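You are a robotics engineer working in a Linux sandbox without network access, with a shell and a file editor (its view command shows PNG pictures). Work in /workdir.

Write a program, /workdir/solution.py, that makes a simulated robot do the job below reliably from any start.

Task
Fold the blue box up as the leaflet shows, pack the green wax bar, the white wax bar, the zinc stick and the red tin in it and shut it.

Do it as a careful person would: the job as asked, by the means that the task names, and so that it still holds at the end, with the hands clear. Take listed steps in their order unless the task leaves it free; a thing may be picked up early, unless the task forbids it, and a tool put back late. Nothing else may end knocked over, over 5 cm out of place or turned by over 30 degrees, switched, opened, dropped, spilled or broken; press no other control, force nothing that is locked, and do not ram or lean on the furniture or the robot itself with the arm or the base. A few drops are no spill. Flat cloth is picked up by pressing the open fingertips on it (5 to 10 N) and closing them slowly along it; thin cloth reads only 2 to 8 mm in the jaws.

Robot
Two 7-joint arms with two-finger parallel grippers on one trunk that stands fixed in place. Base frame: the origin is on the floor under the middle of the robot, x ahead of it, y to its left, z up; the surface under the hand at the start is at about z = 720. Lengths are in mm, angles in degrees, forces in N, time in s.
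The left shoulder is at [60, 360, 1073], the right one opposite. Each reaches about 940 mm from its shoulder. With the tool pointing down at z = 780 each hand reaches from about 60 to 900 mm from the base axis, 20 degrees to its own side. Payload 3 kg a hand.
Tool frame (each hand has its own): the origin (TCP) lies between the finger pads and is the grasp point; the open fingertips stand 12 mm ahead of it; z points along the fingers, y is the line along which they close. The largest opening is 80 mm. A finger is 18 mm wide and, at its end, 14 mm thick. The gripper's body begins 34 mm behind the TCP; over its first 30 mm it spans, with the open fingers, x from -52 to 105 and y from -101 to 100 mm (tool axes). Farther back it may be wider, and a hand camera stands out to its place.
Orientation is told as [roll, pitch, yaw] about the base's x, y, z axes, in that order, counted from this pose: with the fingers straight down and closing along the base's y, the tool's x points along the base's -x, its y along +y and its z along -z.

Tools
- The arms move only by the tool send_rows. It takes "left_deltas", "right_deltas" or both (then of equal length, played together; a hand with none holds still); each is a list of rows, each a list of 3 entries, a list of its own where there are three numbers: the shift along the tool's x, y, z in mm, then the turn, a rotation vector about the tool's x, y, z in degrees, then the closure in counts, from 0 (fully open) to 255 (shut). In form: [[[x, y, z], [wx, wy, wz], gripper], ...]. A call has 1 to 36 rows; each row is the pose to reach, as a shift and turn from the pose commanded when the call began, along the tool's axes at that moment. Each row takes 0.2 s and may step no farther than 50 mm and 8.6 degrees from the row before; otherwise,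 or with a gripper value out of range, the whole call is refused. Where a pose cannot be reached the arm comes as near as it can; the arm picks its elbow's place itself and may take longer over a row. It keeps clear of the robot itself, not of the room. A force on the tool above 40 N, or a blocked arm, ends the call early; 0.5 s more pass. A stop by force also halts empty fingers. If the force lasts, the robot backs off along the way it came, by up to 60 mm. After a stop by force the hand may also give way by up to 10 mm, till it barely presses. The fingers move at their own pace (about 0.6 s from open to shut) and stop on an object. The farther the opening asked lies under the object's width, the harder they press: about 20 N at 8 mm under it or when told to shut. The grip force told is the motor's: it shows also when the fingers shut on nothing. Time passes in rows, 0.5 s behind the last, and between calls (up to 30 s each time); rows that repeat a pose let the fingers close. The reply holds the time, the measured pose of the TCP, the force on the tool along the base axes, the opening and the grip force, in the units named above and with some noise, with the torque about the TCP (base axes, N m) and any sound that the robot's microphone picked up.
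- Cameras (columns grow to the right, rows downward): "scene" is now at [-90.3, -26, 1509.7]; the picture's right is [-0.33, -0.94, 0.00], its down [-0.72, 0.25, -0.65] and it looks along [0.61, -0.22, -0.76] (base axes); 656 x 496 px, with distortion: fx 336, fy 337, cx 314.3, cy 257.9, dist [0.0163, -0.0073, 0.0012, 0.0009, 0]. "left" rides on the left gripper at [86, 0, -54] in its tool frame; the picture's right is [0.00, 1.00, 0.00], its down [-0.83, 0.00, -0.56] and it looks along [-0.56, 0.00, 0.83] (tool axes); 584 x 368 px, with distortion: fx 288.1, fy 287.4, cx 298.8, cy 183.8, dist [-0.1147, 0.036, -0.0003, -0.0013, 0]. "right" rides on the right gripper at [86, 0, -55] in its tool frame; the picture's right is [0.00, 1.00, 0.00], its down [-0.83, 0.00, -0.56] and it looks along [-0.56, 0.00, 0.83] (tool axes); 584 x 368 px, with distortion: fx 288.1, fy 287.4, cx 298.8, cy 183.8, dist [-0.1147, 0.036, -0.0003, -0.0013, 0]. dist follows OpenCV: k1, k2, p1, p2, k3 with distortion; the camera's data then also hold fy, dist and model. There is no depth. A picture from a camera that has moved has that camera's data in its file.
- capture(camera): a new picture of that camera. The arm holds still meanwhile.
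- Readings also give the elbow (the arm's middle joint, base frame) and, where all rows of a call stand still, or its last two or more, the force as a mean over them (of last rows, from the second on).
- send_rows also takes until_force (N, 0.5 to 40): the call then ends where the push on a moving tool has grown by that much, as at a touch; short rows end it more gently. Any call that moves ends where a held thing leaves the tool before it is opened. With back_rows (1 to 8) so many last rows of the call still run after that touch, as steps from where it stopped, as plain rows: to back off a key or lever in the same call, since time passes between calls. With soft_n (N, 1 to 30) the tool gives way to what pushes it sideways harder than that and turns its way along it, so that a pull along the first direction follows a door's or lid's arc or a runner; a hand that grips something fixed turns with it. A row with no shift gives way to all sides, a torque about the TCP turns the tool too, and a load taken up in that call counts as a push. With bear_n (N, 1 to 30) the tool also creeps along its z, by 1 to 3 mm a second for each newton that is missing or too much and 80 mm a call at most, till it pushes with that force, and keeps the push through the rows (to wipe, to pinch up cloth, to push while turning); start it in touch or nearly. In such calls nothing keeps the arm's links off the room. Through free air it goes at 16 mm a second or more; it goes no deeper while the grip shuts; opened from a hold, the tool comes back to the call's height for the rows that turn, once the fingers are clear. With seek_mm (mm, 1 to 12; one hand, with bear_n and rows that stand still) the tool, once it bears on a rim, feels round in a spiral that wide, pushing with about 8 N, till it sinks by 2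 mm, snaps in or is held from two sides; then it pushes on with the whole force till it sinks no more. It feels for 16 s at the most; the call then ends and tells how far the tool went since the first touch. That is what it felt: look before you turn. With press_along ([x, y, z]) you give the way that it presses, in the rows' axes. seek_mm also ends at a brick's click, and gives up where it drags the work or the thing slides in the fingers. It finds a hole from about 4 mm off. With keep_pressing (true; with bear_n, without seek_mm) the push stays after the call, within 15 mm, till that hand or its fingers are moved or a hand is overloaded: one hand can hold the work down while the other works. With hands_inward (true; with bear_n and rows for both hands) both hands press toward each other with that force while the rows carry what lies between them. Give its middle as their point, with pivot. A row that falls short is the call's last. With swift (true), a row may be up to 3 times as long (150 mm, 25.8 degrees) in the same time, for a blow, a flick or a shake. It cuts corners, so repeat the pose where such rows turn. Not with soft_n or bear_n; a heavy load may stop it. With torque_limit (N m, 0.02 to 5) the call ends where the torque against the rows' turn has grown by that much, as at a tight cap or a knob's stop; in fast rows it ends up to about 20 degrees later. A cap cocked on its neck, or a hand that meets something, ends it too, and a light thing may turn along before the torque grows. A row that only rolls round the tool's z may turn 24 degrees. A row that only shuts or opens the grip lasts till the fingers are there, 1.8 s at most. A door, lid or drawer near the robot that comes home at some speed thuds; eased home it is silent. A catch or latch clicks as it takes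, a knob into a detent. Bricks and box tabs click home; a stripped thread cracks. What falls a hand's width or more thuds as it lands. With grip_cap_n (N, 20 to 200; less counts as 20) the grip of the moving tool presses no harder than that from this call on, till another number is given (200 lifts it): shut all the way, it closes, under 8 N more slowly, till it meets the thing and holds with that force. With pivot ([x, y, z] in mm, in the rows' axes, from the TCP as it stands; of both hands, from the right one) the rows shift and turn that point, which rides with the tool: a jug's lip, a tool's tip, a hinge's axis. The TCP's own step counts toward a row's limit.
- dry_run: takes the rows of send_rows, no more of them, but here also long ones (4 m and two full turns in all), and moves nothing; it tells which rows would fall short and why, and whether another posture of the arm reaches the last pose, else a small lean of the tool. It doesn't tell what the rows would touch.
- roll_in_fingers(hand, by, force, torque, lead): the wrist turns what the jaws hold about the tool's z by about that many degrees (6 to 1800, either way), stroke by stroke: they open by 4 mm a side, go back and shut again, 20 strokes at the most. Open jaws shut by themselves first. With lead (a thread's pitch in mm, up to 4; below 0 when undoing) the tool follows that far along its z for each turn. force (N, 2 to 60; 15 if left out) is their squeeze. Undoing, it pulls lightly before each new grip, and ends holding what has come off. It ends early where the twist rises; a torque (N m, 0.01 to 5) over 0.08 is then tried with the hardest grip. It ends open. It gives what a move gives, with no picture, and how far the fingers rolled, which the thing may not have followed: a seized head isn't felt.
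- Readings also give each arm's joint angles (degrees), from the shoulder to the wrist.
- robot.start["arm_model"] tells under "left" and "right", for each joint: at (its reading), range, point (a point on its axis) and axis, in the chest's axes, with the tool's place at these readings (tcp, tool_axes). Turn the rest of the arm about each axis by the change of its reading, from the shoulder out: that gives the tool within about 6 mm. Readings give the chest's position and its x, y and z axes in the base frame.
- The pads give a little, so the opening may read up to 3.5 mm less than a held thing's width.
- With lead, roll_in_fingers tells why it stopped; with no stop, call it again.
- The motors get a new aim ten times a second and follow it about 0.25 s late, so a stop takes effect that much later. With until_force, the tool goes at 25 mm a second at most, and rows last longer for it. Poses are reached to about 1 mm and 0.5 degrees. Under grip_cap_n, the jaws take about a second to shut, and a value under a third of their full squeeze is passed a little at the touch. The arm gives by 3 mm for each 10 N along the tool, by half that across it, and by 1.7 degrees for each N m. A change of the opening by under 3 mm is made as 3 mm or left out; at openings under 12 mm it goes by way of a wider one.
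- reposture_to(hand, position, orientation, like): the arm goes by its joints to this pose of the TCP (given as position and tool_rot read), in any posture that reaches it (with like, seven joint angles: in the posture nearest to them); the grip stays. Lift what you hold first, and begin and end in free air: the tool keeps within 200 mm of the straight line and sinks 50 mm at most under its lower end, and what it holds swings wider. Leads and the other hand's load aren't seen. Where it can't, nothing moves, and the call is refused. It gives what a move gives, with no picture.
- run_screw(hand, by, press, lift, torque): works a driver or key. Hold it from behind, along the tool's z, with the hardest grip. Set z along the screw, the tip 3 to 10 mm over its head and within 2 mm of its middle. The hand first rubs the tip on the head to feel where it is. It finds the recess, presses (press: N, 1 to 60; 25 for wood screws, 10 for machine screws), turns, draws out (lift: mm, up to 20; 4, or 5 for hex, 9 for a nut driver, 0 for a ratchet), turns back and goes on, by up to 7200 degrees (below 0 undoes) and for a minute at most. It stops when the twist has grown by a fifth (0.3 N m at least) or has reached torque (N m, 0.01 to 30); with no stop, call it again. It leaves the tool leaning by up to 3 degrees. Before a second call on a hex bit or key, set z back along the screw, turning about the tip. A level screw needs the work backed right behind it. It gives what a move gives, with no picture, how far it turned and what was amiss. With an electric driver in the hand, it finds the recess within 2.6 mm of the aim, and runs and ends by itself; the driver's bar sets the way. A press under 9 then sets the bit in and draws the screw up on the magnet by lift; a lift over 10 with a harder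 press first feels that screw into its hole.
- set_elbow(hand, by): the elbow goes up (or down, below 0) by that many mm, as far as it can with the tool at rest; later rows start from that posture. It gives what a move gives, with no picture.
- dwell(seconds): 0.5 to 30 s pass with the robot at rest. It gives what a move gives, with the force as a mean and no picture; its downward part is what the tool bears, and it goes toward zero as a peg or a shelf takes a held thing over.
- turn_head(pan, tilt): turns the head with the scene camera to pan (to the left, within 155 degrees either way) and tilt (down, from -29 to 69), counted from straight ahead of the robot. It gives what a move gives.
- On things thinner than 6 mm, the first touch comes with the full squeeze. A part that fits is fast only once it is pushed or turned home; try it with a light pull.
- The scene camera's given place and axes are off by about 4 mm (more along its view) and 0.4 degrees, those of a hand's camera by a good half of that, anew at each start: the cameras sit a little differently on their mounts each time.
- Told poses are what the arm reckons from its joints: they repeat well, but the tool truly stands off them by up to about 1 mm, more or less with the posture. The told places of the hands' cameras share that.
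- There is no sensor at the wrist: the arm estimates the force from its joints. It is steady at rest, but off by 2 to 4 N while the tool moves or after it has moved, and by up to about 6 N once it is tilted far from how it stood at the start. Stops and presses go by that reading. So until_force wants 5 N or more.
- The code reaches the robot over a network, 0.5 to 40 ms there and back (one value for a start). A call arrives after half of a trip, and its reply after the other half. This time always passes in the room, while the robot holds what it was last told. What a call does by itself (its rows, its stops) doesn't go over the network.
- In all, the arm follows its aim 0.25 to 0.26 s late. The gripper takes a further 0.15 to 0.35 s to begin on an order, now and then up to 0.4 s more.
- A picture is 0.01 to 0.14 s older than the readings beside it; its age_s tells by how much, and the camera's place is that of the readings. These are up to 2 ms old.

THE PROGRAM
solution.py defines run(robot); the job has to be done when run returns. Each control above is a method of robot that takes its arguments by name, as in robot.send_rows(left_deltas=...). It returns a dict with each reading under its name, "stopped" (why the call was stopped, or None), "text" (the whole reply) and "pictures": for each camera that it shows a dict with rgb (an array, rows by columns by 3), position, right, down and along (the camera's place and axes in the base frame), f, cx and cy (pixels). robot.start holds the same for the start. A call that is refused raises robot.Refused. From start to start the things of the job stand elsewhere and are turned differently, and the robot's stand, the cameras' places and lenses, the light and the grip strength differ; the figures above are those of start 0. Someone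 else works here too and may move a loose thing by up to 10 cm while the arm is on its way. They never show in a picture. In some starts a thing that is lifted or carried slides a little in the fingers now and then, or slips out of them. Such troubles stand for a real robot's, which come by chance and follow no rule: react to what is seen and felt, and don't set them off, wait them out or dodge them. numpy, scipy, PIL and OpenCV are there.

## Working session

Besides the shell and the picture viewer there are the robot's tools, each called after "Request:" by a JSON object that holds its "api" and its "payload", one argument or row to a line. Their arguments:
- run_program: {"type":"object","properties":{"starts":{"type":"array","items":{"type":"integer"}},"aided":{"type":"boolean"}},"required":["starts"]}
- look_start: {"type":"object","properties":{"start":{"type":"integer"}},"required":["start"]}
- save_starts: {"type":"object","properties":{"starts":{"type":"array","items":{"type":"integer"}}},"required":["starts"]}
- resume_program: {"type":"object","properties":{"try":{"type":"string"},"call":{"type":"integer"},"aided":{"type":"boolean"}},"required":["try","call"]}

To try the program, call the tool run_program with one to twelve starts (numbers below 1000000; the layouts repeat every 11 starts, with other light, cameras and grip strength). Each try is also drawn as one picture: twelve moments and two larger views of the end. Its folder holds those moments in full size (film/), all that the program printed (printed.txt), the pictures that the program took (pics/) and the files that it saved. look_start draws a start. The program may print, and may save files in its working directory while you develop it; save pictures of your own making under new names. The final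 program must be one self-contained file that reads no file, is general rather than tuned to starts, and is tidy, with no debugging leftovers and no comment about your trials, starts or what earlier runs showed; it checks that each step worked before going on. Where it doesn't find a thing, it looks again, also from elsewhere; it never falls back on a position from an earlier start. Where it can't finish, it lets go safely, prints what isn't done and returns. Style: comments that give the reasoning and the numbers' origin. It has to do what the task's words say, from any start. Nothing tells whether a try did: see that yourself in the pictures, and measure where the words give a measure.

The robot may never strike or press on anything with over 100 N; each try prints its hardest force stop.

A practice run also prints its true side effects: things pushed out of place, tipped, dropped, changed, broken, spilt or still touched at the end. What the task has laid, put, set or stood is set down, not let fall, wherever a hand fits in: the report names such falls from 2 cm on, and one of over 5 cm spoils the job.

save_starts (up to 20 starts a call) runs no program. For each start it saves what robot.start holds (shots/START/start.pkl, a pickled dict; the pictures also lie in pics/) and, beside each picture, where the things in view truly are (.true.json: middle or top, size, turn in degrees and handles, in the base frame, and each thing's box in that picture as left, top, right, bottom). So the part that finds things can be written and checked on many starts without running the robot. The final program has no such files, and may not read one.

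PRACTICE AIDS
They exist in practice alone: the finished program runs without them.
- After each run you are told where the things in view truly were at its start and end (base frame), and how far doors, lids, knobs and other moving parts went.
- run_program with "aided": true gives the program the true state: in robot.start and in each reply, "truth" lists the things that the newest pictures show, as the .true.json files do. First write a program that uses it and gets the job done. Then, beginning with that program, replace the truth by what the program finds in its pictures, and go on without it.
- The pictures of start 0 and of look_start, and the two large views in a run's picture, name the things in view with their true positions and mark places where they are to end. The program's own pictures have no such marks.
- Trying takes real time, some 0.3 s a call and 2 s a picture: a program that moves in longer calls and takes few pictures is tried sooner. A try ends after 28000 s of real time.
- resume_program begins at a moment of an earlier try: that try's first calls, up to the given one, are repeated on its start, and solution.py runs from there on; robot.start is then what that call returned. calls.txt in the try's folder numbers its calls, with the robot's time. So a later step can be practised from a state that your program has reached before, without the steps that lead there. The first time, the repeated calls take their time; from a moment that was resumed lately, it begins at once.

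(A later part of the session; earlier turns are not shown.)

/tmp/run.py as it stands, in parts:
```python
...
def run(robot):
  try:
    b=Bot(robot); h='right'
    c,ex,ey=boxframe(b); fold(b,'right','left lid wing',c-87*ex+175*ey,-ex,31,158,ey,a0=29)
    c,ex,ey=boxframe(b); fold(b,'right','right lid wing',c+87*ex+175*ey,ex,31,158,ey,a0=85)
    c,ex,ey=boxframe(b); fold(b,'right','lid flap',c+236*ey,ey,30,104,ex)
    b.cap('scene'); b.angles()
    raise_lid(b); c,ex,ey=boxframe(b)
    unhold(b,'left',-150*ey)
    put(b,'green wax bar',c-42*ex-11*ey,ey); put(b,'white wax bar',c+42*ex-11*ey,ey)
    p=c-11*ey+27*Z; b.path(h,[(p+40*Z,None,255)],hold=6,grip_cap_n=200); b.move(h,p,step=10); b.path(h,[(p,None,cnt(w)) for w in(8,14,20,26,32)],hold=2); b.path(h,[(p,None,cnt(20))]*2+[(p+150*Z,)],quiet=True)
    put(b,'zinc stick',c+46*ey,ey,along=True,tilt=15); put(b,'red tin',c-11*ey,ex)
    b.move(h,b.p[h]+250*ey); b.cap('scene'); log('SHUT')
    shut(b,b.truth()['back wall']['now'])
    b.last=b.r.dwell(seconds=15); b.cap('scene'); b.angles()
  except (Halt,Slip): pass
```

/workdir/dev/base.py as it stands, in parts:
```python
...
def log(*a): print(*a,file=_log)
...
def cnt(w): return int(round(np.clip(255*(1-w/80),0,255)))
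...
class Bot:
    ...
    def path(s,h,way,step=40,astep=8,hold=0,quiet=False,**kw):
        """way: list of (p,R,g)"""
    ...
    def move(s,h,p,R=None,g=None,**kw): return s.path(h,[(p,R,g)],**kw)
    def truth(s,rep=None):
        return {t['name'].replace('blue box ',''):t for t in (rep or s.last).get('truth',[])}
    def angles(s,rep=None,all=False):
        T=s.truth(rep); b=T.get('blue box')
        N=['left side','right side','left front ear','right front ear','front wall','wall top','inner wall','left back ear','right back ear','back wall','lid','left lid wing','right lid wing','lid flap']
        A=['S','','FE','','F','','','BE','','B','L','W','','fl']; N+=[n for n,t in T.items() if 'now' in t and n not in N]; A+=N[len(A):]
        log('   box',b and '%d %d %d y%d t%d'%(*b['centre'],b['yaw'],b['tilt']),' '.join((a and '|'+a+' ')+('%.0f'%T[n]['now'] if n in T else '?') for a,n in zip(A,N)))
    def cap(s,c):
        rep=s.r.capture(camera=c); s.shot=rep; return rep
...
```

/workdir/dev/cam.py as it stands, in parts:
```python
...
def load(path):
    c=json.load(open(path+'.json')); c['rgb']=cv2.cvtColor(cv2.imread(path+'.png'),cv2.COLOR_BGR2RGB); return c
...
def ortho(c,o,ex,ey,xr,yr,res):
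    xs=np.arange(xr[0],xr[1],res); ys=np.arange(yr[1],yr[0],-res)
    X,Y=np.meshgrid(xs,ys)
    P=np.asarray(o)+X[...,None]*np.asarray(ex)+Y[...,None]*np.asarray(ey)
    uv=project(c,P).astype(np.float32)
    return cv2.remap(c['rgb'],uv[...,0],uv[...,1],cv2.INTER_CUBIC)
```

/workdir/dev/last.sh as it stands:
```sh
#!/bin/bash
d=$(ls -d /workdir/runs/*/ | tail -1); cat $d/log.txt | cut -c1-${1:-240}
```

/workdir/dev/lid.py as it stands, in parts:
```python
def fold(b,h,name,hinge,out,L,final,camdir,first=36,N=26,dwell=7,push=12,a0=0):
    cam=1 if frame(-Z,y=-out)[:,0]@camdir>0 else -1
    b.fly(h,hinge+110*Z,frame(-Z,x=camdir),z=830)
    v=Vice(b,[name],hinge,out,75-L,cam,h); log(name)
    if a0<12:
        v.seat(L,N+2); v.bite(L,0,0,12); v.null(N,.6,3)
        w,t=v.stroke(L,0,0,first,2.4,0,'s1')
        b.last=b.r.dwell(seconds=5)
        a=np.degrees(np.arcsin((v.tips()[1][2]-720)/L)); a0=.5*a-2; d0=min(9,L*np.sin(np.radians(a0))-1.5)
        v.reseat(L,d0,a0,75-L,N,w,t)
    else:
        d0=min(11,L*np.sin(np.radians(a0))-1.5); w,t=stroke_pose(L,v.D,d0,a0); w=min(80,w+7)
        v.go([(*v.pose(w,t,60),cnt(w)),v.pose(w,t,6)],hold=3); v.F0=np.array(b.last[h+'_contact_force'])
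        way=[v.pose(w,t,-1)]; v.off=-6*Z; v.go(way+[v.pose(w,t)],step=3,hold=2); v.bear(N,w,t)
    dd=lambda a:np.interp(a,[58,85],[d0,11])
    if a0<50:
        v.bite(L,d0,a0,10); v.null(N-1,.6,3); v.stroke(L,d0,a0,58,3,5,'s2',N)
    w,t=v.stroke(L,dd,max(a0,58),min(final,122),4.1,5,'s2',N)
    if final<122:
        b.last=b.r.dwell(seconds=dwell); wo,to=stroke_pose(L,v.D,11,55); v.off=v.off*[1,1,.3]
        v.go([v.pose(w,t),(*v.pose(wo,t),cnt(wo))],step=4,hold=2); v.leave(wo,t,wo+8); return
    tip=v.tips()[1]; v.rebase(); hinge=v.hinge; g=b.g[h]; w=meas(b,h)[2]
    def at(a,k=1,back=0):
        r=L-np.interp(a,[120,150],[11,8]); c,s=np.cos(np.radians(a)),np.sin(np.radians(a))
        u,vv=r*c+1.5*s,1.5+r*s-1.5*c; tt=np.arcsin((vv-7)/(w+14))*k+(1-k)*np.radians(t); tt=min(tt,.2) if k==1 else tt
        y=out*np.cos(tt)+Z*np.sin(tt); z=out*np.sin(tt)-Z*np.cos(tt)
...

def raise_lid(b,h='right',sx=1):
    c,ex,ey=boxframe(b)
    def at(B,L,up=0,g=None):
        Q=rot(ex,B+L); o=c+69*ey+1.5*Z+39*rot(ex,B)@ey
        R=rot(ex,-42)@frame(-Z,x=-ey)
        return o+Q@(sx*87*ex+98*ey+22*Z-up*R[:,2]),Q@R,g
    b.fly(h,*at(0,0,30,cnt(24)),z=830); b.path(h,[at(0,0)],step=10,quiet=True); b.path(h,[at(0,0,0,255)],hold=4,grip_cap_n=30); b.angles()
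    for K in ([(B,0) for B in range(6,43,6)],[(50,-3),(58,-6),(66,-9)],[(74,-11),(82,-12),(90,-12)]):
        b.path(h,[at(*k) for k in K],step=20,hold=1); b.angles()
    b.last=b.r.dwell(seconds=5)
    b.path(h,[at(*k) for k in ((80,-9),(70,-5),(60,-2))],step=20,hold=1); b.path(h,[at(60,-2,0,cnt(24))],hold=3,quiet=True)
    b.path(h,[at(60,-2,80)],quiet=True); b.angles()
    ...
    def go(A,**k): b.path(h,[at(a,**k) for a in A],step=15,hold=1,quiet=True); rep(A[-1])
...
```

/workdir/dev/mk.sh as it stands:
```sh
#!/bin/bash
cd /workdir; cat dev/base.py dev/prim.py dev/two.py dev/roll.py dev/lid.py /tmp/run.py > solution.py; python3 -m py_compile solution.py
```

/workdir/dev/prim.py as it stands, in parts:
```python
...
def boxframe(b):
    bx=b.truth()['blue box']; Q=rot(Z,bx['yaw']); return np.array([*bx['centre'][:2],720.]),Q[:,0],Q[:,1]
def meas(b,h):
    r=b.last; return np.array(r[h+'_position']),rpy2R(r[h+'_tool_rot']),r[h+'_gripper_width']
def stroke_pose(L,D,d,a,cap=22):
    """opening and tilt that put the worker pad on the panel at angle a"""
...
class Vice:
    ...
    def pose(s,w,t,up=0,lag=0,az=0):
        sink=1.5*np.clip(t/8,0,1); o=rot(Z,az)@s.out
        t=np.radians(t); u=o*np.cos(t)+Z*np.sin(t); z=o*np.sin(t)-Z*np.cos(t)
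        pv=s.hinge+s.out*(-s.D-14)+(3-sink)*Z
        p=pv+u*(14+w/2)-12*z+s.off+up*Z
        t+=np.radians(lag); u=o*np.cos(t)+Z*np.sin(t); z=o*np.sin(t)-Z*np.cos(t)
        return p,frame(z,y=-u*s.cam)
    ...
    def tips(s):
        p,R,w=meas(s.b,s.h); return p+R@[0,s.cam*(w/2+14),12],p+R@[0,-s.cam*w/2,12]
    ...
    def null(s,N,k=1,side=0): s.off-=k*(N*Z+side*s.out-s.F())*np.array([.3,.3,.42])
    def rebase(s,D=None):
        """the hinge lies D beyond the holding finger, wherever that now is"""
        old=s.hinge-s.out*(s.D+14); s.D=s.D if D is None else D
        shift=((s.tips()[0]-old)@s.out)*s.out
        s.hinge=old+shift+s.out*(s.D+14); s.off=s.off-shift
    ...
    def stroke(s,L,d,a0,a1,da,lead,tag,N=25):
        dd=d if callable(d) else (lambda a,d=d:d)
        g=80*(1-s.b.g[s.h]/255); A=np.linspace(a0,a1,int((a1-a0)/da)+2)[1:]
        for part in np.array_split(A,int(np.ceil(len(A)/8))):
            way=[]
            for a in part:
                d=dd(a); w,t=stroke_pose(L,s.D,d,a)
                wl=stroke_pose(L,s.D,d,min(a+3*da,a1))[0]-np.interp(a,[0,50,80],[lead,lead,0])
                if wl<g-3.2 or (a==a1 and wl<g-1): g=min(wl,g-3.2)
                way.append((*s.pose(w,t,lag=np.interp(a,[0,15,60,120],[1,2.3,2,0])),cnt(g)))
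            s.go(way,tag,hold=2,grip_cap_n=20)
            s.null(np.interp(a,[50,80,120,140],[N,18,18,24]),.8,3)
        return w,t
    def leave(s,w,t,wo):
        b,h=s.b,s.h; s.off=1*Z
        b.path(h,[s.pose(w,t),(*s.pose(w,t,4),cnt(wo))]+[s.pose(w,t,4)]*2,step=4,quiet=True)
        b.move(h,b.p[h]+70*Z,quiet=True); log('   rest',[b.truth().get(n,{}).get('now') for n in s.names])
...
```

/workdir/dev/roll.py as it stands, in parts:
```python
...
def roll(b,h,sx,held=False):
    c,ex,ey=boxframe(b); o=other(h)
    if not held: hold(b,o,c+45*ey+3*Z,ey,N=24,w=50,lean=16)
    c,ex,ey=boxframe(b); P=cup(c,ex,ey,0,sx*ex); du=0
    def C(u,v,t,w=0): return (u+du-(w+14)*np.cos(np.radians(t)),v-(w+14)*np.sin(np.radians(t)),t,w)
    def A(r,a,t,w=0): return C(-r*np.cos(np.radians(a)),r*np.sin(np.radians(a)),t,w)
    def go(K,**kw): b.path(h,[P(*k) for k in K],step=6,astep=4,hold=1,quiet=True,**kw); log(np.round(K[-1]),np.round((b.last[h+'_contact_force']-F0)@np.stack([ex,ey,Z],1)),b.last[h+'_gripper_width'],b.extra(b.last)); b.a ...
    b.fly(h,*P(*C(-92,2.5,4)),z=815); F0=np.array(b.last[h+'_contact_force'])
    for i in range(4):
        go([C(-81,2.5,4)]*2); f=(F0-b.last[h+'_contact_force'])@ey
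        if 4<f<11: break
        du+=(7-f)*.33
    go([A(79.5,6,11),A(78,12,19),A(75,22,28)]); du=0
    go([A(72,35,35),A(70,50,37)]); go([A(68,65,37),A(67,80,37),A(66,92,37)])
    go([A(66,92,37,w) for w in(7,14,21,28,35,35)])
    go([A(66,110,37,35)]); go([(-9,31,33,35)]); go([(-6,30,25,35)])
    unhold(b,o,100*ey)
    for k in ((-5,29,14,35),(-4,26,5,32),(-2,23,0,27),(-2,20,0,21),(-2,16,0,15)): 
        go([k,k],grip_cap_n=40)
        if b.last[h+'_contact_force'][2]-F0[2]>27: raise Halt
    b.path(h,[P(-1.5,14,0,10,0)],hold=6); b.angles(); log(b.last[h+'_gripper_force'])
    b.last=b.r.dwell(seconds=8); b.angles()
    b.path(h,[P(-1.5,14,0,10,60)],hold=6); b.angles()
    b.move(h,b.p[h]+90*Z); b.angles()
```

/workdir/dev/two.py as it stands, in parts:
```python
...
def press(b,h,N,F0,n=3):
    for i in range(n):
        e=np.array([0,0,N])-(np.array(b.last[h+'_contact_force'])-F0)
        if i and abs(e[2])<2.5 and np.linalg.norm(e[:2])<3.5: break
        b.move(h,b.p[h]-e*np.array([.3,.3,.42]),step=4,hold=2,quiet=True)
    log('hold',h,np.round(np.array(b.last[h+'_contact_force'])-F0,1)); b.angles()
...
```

```bash
cd /workdir
tail -2 runs/064_start7/log.txt | cut -c1-300
cat >> dev/lid.py <<'E'
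def fold_until(b,name,where,L,final,cam,lo):
    for i in range(4):
        b.cap('right'); c,ex,ey=boxframe(b); a=b.truth(b.shot).get(name,{}).get('now',0); log(name,'at',a)
        if a>=lo: return
        M=np.stack([ex,ey],1)
        try: fold(b,'right',name,c+M@where[0],M@where[1],L,final,M@cam,a0=a)
        except Slip: b.move('right',b.p['right']+8*Z,quiet=True); b.move('right',b.p['right']+80*Z,quiet=True)
    raise Halt
E
python3 - <<'E'
s=open('/tmp/run.py').read()
i=s.index("    c,ex,ey=boxframe(b); fold("); j=s.index("    b.cap('scene'); b.angles()")
s=s[:i]+"""    b.move(h,b.p[h]+90*Z)
    fold_until(b,'left lid wing',((-87,175),(-1,0)),31,158,(0,1),89)
    c,ex,ey=boxframe(b); fold(b,'right','right lid wing',c+87*ex+175*ey,ex,31,158,ey,a0=85)
    fold_until(b,'lid flap',((0,236),(0,1)),30,104,(1,0),52)
"""+s[j:]
open('/tmp/run.py','w').write(s)
E
dev/mk.sh
cat > dev/s2.sh <<'E'
#!/bin/bash
/workdir/dev/last.sh 200 | sed 's/|S.*|BE /|BE /; s/D[0-9.]* \[[^]]*\]//' | grep -v '^fly\|^t[0-9]\|^s1\|^lifted\|^end' | tr '\n' '@' | sed 's/@   box/ ;/g' | tr '@' '\n' | tr -s ' '; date
E
chmod +x dev/s2.sh
```

```text
s2      t622 in (-52.5 2.7) out (24.0 19.1) tilt 12.1 w 64.2/54.9 gf 0 F -0 2 2 [30.6] D39.4 [551.0, -212.0] -167.0 stopped in row 7 (right hand): the force on the tool passed its limit 
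STOP    t622 in (-52.5 2.7) out (24.0 19.1) tilt 12.1 w 64.2/54.9 gf 0 F -0 2 2 [30.6] D39.4 [551.0, -212.0] -167.0 stopped in row 7 (right hand): the force on the tool passed its limit 
```

Request:
{"api": "resume_program", "payload": {
  "try": "064_start7",
  "call": 302,
  "aided": true
}}

```text
start 7: the program ran to its end; ended at 741 s after 59 calls; force stops 1, the hardest at 49 N; side effects: kit box roll is still touched; picture: runs/065_start7/film.png
truly, at the start (base frame, mm): blue box middle [628.0, -283.0, 721.0], turned -91.0 degrees; green wax bar middle [508.0, -56.0, 732.0], turned -62.0 degrees; blue box inside top [629.0, -283.0, 723.0], turned -91.0 degrees; white wax bar middle [599.0, 6.0, 732.0], turned 4.0 degrees; zinc stick middle [561.0, -484.0, 733.0], turned 80.0 degrees; red tin middle [762.0, -463.0, 731.0], turned 30.0 degrees; blue box left side middle [630.0, -172.0, 721.0], turned to 0.0 degrees (shut 90.0, open 0.0); blue box left front ear middle [540.0, -171.0, 721.0], turned to 0.0 degrees (shut 90.0, open 0.0); blue box left back ear middle [718.0, -174.0, 721.0], turned to 0.0 degrees (shut 90.0, open 0.0); blue box right front ear middle [536.0, -393.0, 721.0], turned to 0.0 degrees (shut 90.0, open 0.0); blue box inner wall middle [494.0, -281.0, 721.0], turned to 0.0 degrees (shut 90.0, open 0.0); blue box left lid wing middle [804.0, -185.0, 721.0], turned to 0.0 degrees (shut 90.0, open 0.0); blue box wall top middle [516.0, -281.0, 721.0], turned to -0.0 degrees (shut 90.0, open 0.0); blue box front wall middle [539.0, -282.0, 721.0], turned to -0.0 degrees (shut 90.0, open 0.0); blue box right side middle [626.0, -394.0, 721.0], turned to 0.0 degrees (shut 90.0, open 0.0); blue box back wall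 middle [716.0, -285.0, 721.0], turned to -0.0 degrees (shut 90.0, open 0.0)
truly, at the end (base frame, mm): blue box middle [521.0, -190.0, 722.0], turned 168.0 degrees; green wax bar middle [791.0, -640.0, 732.0], turned -62.0 degrees; blue box inside top [520.0, -192.0, 723.0], turned 168.0 degrees; white wax bar middle [692.0, -739.0, 732.0], turned 4.0 degrees; zinc stick middle [601.0, -691.0, 733.0], turned 80.0 degrees; red tin middle [753.0, -478.0, 731.0], turned 52.0 degrees; blue box wall top middle [534.0, -125.0, 760.0], turned to 94.1 degrees (shut 90.0, open 0.0); blue box inner wall middle [533.0, -129.0, 741.0], turned to 84.9 degrees (shut 90.0, open 0.0); blue box front wall middle [534.0, -122.0, 741.0], turned to 89.3 degrees (shut 90.0, open 0.0); blue box left lid wing middle [577.0, -380.0, 734.0], turned to 63.2 degrees (shut 90.0, open 0.0); blue box left side middle [610.0, -208.0, 741.0], turned to 89.6 degrees (shut 90.0, open 0.0); blue box right side middle [431.0, -172.0, 741.0], turned to 89.9 degrees (shut 90.0, open 0.0); blue box left back ear middle [576.0, -267.0, 741.0], turned to 94.7 degrees (shut 90.0, open 0.0); blue box right back ear middle [440.0, -240.0, 741.0], turned to 92.4 degrees (shut 90.0, open 0.0); blue box lid middle [486.0, -359.0, 721.0], turned to 0.0 degrees (shut 90.0, open 0.0); blue box back wall middle [503.0, -277.0, 722.0], turned to -0.0 degrees (shut 90.0, open 0.0)
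truly, parts that move: blue box left side turns from 90 (shut) to 0 (open) degrees: 0 at the start, 0 to 89.6 on the way, 89.6 at the end; blue box left front ear turns from 90 (shut) to 0 (open) degrees: 0 at the start, 0 to 90 on the way, 89.5 at the end; blue box left back ear turns from 90 (shut) to 0 (open) degrees: 0 at the start, 0 to 94.8 on the way, 94.7 at the end; blue box right front ear turns from 90 (shut) to 0 (open) degrees: 0 at the start, 0 to 0 on the way, 0 at the end; blue box inner wall turns from 90 (shut) to 0 (open) degrees: 0 at the start, 0 to 85.3 on the way, 84.9 at the end; blue box left lid wing turns from 90 (shut) to 0 (open) degrees: 0 at the start, 0 to 123.4 on the way, 63.2 at the end; blue box wall top turns from 90 (shut) to 0 (open) degrees: -0 at the start, -0 to 94.1 on the way, 94.1 at the end; blue box front wall turns from 90 (shut) to 0 (open) degrees: -0 at the start, -0 to 90.6 on the way, 89.3 at the end
```

```bash
cd /workdir; dev/s2.sh
```

```text
left lid wing at 30.6
left lid wing
s2 t635 in (-56.0 1.3) out (22.1 11.7) tilt 7.6 w 64.8/62.1 gf 8 F -3 -2 25 [50.7] -167.0 
s2 t637 in (-55.9 0.7) out (16.5 16.3) tilt 12.2 w 60.0/59.0 gf 5 F 3 1 25 [66.1] -167.0 
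s2 t640 in (-55.7 0.2) out (1.6 19.8) tilt 18.9 w 46.6/47.4 gf 0 F 4 3 23 [97.7] -167.0 
s2 t642 in (-55.9 0.6) out (-9.7 18.0) tilt 20.6 w 35.4/36.7 gf 0 F 6 -1 21 [123.4] -167.0 ; 542 -208 722 y-173 t0 |BE 95 92 |B -0 |L 0 |W 60 ? |fl ?
left lid wing at 59.6
left lid wing
s2 t668 in (-56.3 0.1) out (2.4 19.9) tilt 18.7 w 48.0/47.7 gf 0 F -4 -0 24 [94.4] -173.0 
s2 t670 in (-55.8 0.8) out (-8.4 18.1) tilt 20.1 w 36.4/37.0 gf 0 F 5 -1 20 [119.5] -173.0 ; 534 -203 721 y-179 t0 |BE 95 92 |B 0 |L -0 |W 62 ? |fl 0
left lid wing at 62.4
left lid wing
s2 t696 in (-55.9 0.3) out (-0.9 19.4) tilt 19.2 w 44.2/43.9 gf 0 F -5 2 24 [101.3] -179.0 
s2 t698 in (-55.8 0.9) out (-9.1 18.3) tilt 20.4 w 35.8/37.3 gf 0 F 4 -1 18 [120.3] -179.0 ; 527 -197 722 y175 t0 |BE 95 92 |B -0 |L 0 |W 63 ? |fl 0
left lid wing at 62.6
left lid wing
s2 t724 in (-55.9 0.2) out (-1.7 19.0) tilt 19.1 w 43.4/43.9 gf 0 F -2 2 24 [103.4] 175.0 
s2 t726 in (-56.0 1.0) out (-9.1 18.3) tilt 20.2 w 36.0/37.3 gf 0 F 6 1 20 [121.2] 175.0 ; 521 -190 722 y168 t0 |BE 95 92 |B -0 |L 0 |W 63 ? |fl ?
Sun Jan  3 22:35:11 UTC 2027
```

```bash
cd /workdir
python3 - <<'E'
s=open('/workdir/dev/lid.py').read()
i=s.index("    w,t=v.stroke(L,dd,max(a0,58),min(final,122)"); j=s.index("def raise_lid")
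s=s[:i]+'''    w,t=v.stroke(L,dd,max(a0,58),min(final,143),4.1,5,'s2',N)
    for i in range(8 if final>143 else 0):
        v.rebase(); tip=v.tips()[1]; be=np.radians(180-final); w=meas(b,h)[2]
        e=tip[2]-720-(1.5+1.5/np.cos(be)-(tip-v.hinge)@out*np.tan(be))
        if e<.4: break
        t-=np.degrees(min(e,2.5)/(w+14)); v.null(push,.7,3); v.go([v.pose(w,t)],'push',hold=3)
    b.last=b.r.dwell(seconds=dwell); wo,to=stroke_pose(L,v.D,11,.55*final); v.null(12)
    way=[(*v.pose(*stroke_pose(L,v.D,11,a)),cnt(stroke_pose(L,v.D,11,a-12)[0])) for a in np.arange(min(final,143)-6,.55*final,-12)]
    v.go(way,step=4,hold=2); w,t=meas(b,h)[2],stroke_pose(L,v.D,11,.55*final+6)[1]; v.leave(w,t,w+10); b.angles()
'''+s[j:]
s=s.replace("dd=lambda a:np.interp(a,[58,85],[d0,11])","dd=lambda a:np.interp(a,[58,85,115,140],[d0,11,11,8])").replace("push=12,a0=0","push=19,a0=0")
open('/workdir/dev/lid.py','w').write(s)
s=open('/workdir/dev/prim.py').read()
s=s.replace("np.interp(a,[50,80,120,140],[N,18,18,24])","np.interp(a,[50,80],[N,18])")
open('/workdir/dev/prim.py','w').write(s)
s=open('/tmp/run.py').read()
s=s.replace("    raise_lid(b)","    log(b.last['left_contact_force']); press(b,'left',22,np.zeros(3)); raise_lid(b)")
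open('/tmp/run.py','w').write(s)
E
dev/mk.sh
```

```text
(no output)
```

Request:
{"api": "resume_program", "payload": {
  "try": "064_start7",
  "call": 302,
  "aided": true
}}

```text
start 7: the program ran to its end; ended at 935 s after 156 calls; force stops 1, the hardest at 49 N; side effects: none; picture: runs/066_start7/film.png
truly, at the start (base frame, mm): blue box middle [628.0, -283.0, 721.0], turned -91.0 degrees; green wax bar middle [508.0, -56.0, 732.0], turned -62.0 degrees; blue box inside top [629.0, -283.0, 723.0], turned -91.0 degrees; white wax bar middle [599.0, 6.0, 732.0], turned 4.0 degrees; zinc stick middle [561.0, -484.0, 733.0], turned 80.0 degrees; red tin middle [762.0, -463.0, 731.0], turned 30.0 degrees; blue box left side middle [630.0, -172.0, 721.0], turned to 0.0 degrees (shut 90.0, open 0.0); blue box left front ear middle [540.0, -171.0, 721.0], turned to 0.0 degrees (shut 90.0, open 0.0); blue box left back ear middle [718.0, -174.0, 721.0], turned to 0.0 degrees (shut 90.0, open 0.0); blue box right front ear middle [536.0, -393.0, 721.0], turned to 0.0 degrees (shut 90.0, open 0.0); blue box inner wall middle [494.0, -281.0, 721.0], turned to 0.0 degrees (shut 90.0, open 0.0); blue box left lid wing middle [804.0, -185.0, 721.0], turned to 0.0 degrees (shut 90.0, open 0.0); blue box wall top middle [516.0, -281.0, 721.0], turned to -0.0 degrees (shut 90.0, open 0.0); blue box front wall middle [539.0, -282.0, 721.0], turned to -0.0 degrees (shut 90.0, open 0.0); blue box right side middle [626.0, -394.0, 721.0], turned to 0.0 degrees (shut 90.0, open 0.0); blue box back wall middle [716.0, -285.0, 721.0], turned to -0.0 degrees (shut 90.0, open 0.0)
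truly, at the end (base frame, mm): blue box middle [546.0, -195.0, 721.0], turned -167.0 degrees; green wax bar middle [598.0, -173.0, 735.0], turned 103.0 degrees; blue box inside top [547.0, -197.0, 723.0], turned -167.0 degrees; white wax bar middle [488.0, -199.0, 735.0], turned 103.0 degrees; zinc stick middle [558.0, -243.0, 736.0], turned -167.0 degrees; red tin middle [544.0, -185.0, 734.0], turned 12.0 degrees; blue box wall top middle [532.0, -131.0, 760.0], turned to 94.4 degrees (shut 90.0, open 0.0); blue box front wall middle [531.0, -127.0, 741.0], turned to 89.3 degrees (shut 90.0, open 0.0); blue box inner wall middle [533.0, -134.0, 741.0], turned to 84.5 degrees (shut 90.0, open 0.0); blue box lid flap middle [534.0, -139.0, 740.0], turned to 83.8 degrees (shut 90.0, open 0.0); blue box lid middle [548.0, -202.0, 758.0], turned to 95.5 degrees (shut 90.0, open 0.0); blue box back wall middle [562.0, -263.0, 741.0], turned to 86.9 degrees (shut 90.0, open 0.0); blue box right side middle [457.0, -215.0, 741.0], turned to 89.9 degrees (shut 90.0, open 0.0); blue box right lid wing middle [463.0, -219.0, 743.0], turned to 89.4 degrees (shut 90.0, open 0.0); blue box left side middle [636.0, -175.0, 741.0], turned to 89.8 degrees (shut 90.0, open 0.0); blue box left lid wing middle [632.0, -181.0, 743.0], turned to 91.1 degrees (shut 90.0, open 0.0)
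truly, parts that move: blue box left side turns from 90 (shut) to 0 (open) degrees: 0 at the start, 0 to 89.8 on the way, 89.8 at the end; blue box left front ear turns from 90 (shut) to 0 (open) degrees: 0 at the start, 0 to 89.5 on the way, 89.5 at the end; blue box left back ear turns from 90 (shut) to 0 (open) degrees: 0 at the start, 0 to 94.7 on the way, 89.3 at the end; blue box right front ear turns from 90 (shut) to 0 (open) degrees: 0 at the start, 0 to 89.5 on the way, 89.5 at the end; blue box inner wall turns from 90 (shut) to 0 (open) degrees: 0 at the start, 0 to 85.1 on the way, 84.5 at the end; blue box left lid wing turns from 90 (shut) to 0 (open) degrees: 0 at the start, 0 to 154 on the way, 91.1 at the end; blue box wall top turns from 90 (shut) to 0 (open) degrees: -0 at the start, -0 to 94.5 on the way, 94.4 at the end; blue box front wall turns from 90 (shut) to 0 (open) degrees: -0 at the start, -0 to 90.1 on the way, 89.3 at the end
```

```bash
cd /workdir; dev/s2.sh
```

```text
left lid wing at 30.6
left lid wing
s2 t635 in (-55.7 1.2) out (21.8 12.1) tilt 8.0 w 64.2/62.1 gf 8 F -1 -1 25 [51.8] -167.0 
s2 t637 in (-55.6 0.6) out (17.4 16.0) tilt 11.9 w 60.6/59.0 gf 5 F 2 0 25 [63.7] -167.0 
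s2 t639 in (-55.5 0.5) out (2.7 19.6) tilt 18.2 w 47.2/47.4 gf 0 F 1 1 22 [95.3] -167.0 
s2 t642 in (-55.5 0.6) out (-10.0 17.8) tilt 20.7 w 34.6/35.5 gf 0 F 7 -0 19 [124.9] -167.0 
s2 t644 in (-55.4 0.7) out (-17.8 15.4) tilt 21.3 w 26.4/27.6 gf 0 F 5 1 20 [144.6] -167.0 
push t645 in (-57.3 0.9) out (-19.0 13.2) tilt 17.7 w 26.2/27.6 gf 0 F 4 -1 19 [148.8] -167.0 
push t647 in (-57.2 0.9) out (-18.4 10.8) tilt 14.2 w 26.0/27.6 gf 0 F 4 -0 20 [154.0] -167.0 
 rest [91.6] ; 549 -212 722 y-167 t0 |BE 95 ? |B -0 |L 0 |W 92 ? |fl 0
left lid wing at 91.6
right lid wing
s2 t672 in (-56.7 0.2) out (-7.6 16.8) tilt 18.6 w 37.8/38.3 gf 0 F 3 -0 28 [125.0] -167.0 
s2 t674 in (-56.4 0.8) out (-15.7 15.3) tilt 19.6 w 29.2/29.8 gf 0 F 3 -0 22 [144.4] -167.0 
push t675 in (-57.9 1.3) out (-16.1 13.5) tilt 16.3 w 29.6/29.8 gf 0 F 3 -0 18 [147.2] -167.0 
push t677 in (-58.2 1.1) out (-16.0 11.0) tilt 13.2 w 29.4/29.8 gf 0 F 3 0 18 [152.5] -167.0 
push t678 in (-57.9 1.3) out (-15.1 9.6) tilt 11.0 w 29.6/29.8 gf 0 F 2 -1 19 [156.4] -167.0 
 rest [93.5] ; 550 -212 722 y-167 t0 |BE ? 93 |B -0 |L 0 |W ? 94 |fl 0
lid flap at 0.1
lid flap
s2 t730 in (-54.6 1.0) out (23.7 11.9) tilt 7.9 w 65.0/60.9 gf 15 F 5 1 26 [40.3] -167.0 
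s2 t733 in (-54.0 0.8) out (16.7 19.5) tilt 14.8 w 59.2/56.8 gf 5 F 6 2 26 [61.1] -167.0 
s2 t735 in (-54.0 0.5) out (6.5 18.7) tilt 16.8 w 49.2/48.9 gf 0 F 4 -1 22 [85.6] -167.0 
s2 t737 in (-53.8 0.6) out (-2.5 18.9) tilt 19.6 w 40.4/42.0 gf 0 F 6 -1 19 [103.8] -167.0 
 rest [60.3] ; 547 -205 722 y-167 t0 |BE 95 ? |B ? |L 0 |W 92 93 |fl 60
lid flap at 60.3 ; 547 -205 722 y-167 t0 |BE 95 ? |B ? |L 0 |W 92 93 |fl 60
[0.0, -1.3, 1.0]
hold left [ 1.9 -1. 17.3] ; 547 -205 722 y-167 t0 |BE 95 92 |B ? |L -0 |W 92 93 |fl 60 ; 547 -204 722 y-167 t1 |BE 95 92 |B -0 |L -0 |W ? 90 |fl 60 ; 548 -202 724 y-167 t2 |BE 95 92 |B 30 |L 10 |W ? 90 |fl 60 ; 547 -201 723 y-168 t2 |BE 95 92 |B 53 |L 4 |W ? 89 |fl 60 ; 547 -200 722 y-168 t0 |BE 95 92 |B 76 |L 4 |W ? 89 |fl 60 ; 546 -198 722 y-168 t0 |BE 95 92 |B 35 |L 0 |W ? 89 |fl 60
green wax bar 46.8 [585.0, -178.0, 735.0]
white wax bar 46.8 [503.0, -196.0, 735.0]
zinc stick 68.4 [557.0, -244.0, 736.0]
red tin 46.4 [543.0, -186.0, 734.0]
SHUT
70.0 [-21.9 208.3 95.3] [ 21.6 -70.5 37.3] [1. 1. 0.] [-1. 0. 1.] ; 546 -198 722 y-168 t0 |BE ? 92 |B 65 |L 5 |W 92 89 |fl 60
100 [-21.9 132.9 101.9] [ 21.5 -70.7 37.3] [1. 1. 1.] [-1. 0. 1.] ; 546 -197 722 y-168 t0 |BE 95 ? |B 91 |L 10 |W 92 89 |fl 60
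130 [-22.2 92. 66.1] [ 21.6 -70.7 37.3] [0. 0. 2.] [-1. 0. 1.] ; 546 -197 721 y-168 t0 |BE 95 93 |B 91 |L 39 |W 92 89 |fl 60
163.5 [-21.9 73.6 21.8] [ 21.5 -70.7 37.3] [-0. 1. 3.] [-1. 0. 1.] ; 546 -197 721 y-168 t0 |BE 95 93 |B 91 |L 72 |W 92 89 |fl 60
tight [-21.7 71.6 22.4] [ 21.6 -70.7 37.2] [0. 0. 2.] [-1. -0. 1.] ; 546 -197 721 y-168 t0 |BE 95 93 |B 91 |L 72 |W 92 89 |fl 60
ready [-21.7 71.6 22.4] [ 21.5 -76.3 49.3] [1. 0. 3.] [-1. -0. 1.] ; 546 -197 721 y-168 t0 |BE 95 93 |B 91 |L 72 |W 92 89 |fl 60
tuck [-21.8 72. 22.8] [ 22. -71.6 47.3] [1. 2. 4.] [-2. -1. 1.] ; 546 -197 721 y-168 t0 |BE 95 93 |B 90 |L 72 |W 92 89 |fl 65
tuck [-22. 72.4 23.6] [ 21.6 -64.2 44.4] [2. 3. 6.] [-1. -3. -0.] ; 546 -197 721 y-168 t0 |BE 95 93 |B 90 |L 71 |W 92 89 |fl 81
tuck [-22.4 73.2 24.2] [ 21.4 -59.2 43.9] [1. 4. 7.] [ 1. -6. 3.] ; 547 -198 722 y-168 t0 |BE 95 93 |B 90 |L 70 |W 92 89 |fl 90
167 [-22.6 73.1 23.6] [ 21.3 -59.1 43.9] [2. 5. 6.] [ 0. -6. 3.] ; 547 -198 721 y-168 t0 |BE 95 93 |B 91 |L 73 |W 92 89 |fl 96
171 [-22.2 73. 21.4] [ 21.2 -57.1 45. ] [-0. 4. 3.] [-1. -3. 2.] ; 547 -198 721 y-168 t0 |BE 95 93 |B 89 |L 82 |W 92 89 |fl 95
away [-21.9 71.6 21.4] [ 22.5 -110.1 50.5] [0. 1. 2.] [-2. -0. 3.] ; 546 -196 721 y-167 t0 |BE 92 92 |B 86 |L 84 |W 92 89 |fl 90
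177 [-21.5 71.1 20.8] [ 22. -110.5 50.2] [3. 1. 2.] [ 1. -2. 2.] ; 546 -195 721 y-167 t0 |BE 89 89 |B 86 |L 90 |W 91 89 |fl 88
183 [-22. 71. 16.5] [ 21.8 -110.7 50.5] [ 1. -1. 2.] [ 1. -2. 2.] ; 546 -195 721 y-167 t0 |BE 89 89 |B 87 |L 95 |W 91 89 |fl 84 ; 546 -195 721 y-167 t0 |BE 89 89 |B 87 |L 96 |W 91 89 |fl 84 ; 546 -195 721 y-167 t0 |BE 89 89 |B 87 |L 96 |W 91 89 |fl 84 ; 546 -195 721 y-167 t0 |BE 89 89 |B 87 |L 96 |W ? 89 |fl 84 ; 546 -195 721 y-167 t0 |BE 89 89 |B 87 |L 96 |W ? 89 |fl 84
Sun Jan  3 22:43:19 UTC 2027
```

```bash
cd /workdir
mkdir -p dev/keep; cp dev/*.py dev/keep/; cp /tmp/run.py dev/keep/run066.py; python3 - <<'E'
import cv2
im=cv2.imread('/workdir/runs/066_start7/film.png'); cv2.imwrite('/tmp/o.png',im[600:])
E
```

```text
(no output)
```

View /tmp/o.png

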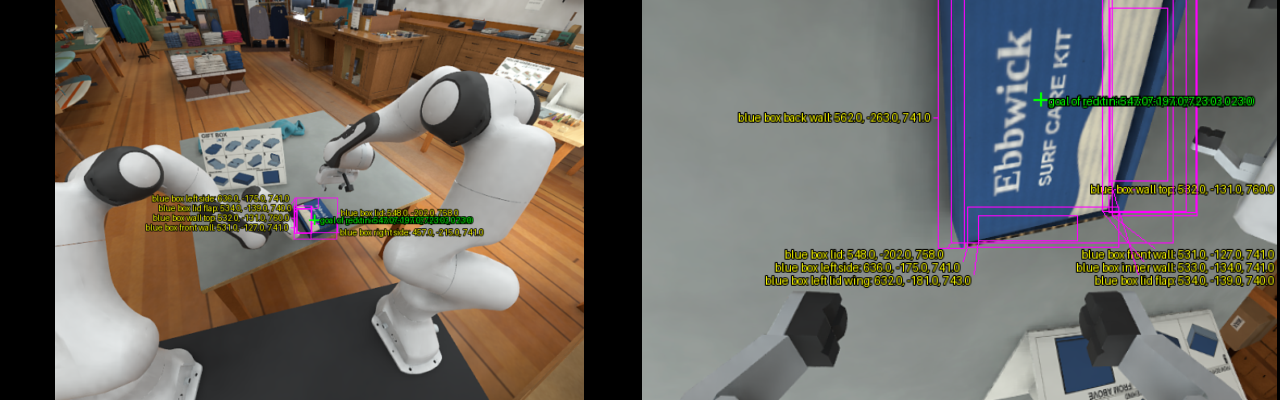

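```bash
cd /workdir; python3 - <<'E'
import json,sys,numpy as np,cv2
sys.path.insert(0,'dev'); from cam import *
out=[]
for s in range(11):
    c=load(f'shots/{s}/pics/000_scene')
    im=ortho(c,[0,0,720],[0,-1,0],[1,0,0],(-500,1200),(200,1400),4).copy()
    cv2.putText(im,str(s),(5,20),0,.7,(255,255,0),2)
    for y in (-360,360): cv2.circle(im,(int((-y+500)/4),int((1400-60)/4)),200,(255,0,0),1)
    out.append(im)
    t=json.load(open(f'shots/{s}/pics/000_scene.true.json')); t=t if isinstance(t,list) else t.get('things',t)
    print(s,[(x['name'].split()[0],*map(int,x['centre'][:2]),int(x['yaw'])) for x in t if 'now' not in x and 'centre' in x and 'inside' not in x['name']])
out.append(out[0]*0)
cv2.imwrite('/tmp/o.png',np.vstack([np.hstack(out[i:i+3]) for i in range(0,12,3)])[...,::-1])
E
```

```text
0 [('blue', 682, -387, 61), ('green', 535, -80, 129), ('white', 445, -22, 76), ('zinc', 496, -570, -40), ('red', 574, -564, 84), ('leaflet', 893, -3, -72)]
1 [('blue', 540, -422, -114), ('green', 469, -183, 96), ('white', 499, -59, -29), ('zinc', 477, -639, 130), ('red', 586, -694, -2)]
2 [('blue', 616, -222, -62), ('green', 422, -23, 138), ('white', 563, -27, 36), ('zinc', 600, -482, -62), ('red', 665, -444, 94)]
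3 [('blue', 572, -365, -85), ('green', 458, -117, 63), ('white', 601, -67, 10), ('zinc', 697, -638, 127), ('red', 679, -547, -15), ('leaflet', 765, 62, -80)]
4 [('blue', 501, -463, -111), ('green', 592, -187, 119), ('white', 540, -80, 147), ('zinc', 641, -709, -55), ('red', 435, -691, 151), ('leaflet', 826, -149, -87)]
5 [('blue', 623, -259, -90), ('green', 567, 66, 90), ('white', 502, -65, 173), ('zinc', 599, -562, -116), ('red', 683, -492, -135), ('leaflet', 710, 154, -79)]
6 [('blue', 588, -295, -81), ('green', 639, -18, -118), ('white', 547, -70, -98), ('zinc', 562, -560, -168), ('red', 759, -494, -66)]
7 [('blue', 628, -283, -91), ('green', 508, -56, -62), ('white', 599, 6, 4), ('zinc', 561, -484, 80), ('red', 762, -463, 30)]
8 [('blue', 637, -303, -91), ('green', 463, -51, 23), ('white', 595, -18, -58), ('zinc', 639, -587, 74), ('red', 644, -488, 134), ('leaflet', 820, 121, -78)]
9 [('blue', 463, -449, -60), ('green', 517, -91, -121), ('white', 526, -208, -75), ('zinc', 601, -627, 60), ('red', 497, -765, -70)]
10 [('blue', 713, -192, 91), ('green', 488, 2, 103), ('white', 650, 38, 30), ('zinc', 650, -586, 127), ('red', 799, -470, 125), ('leaflet', 963, 31, -78)]
```

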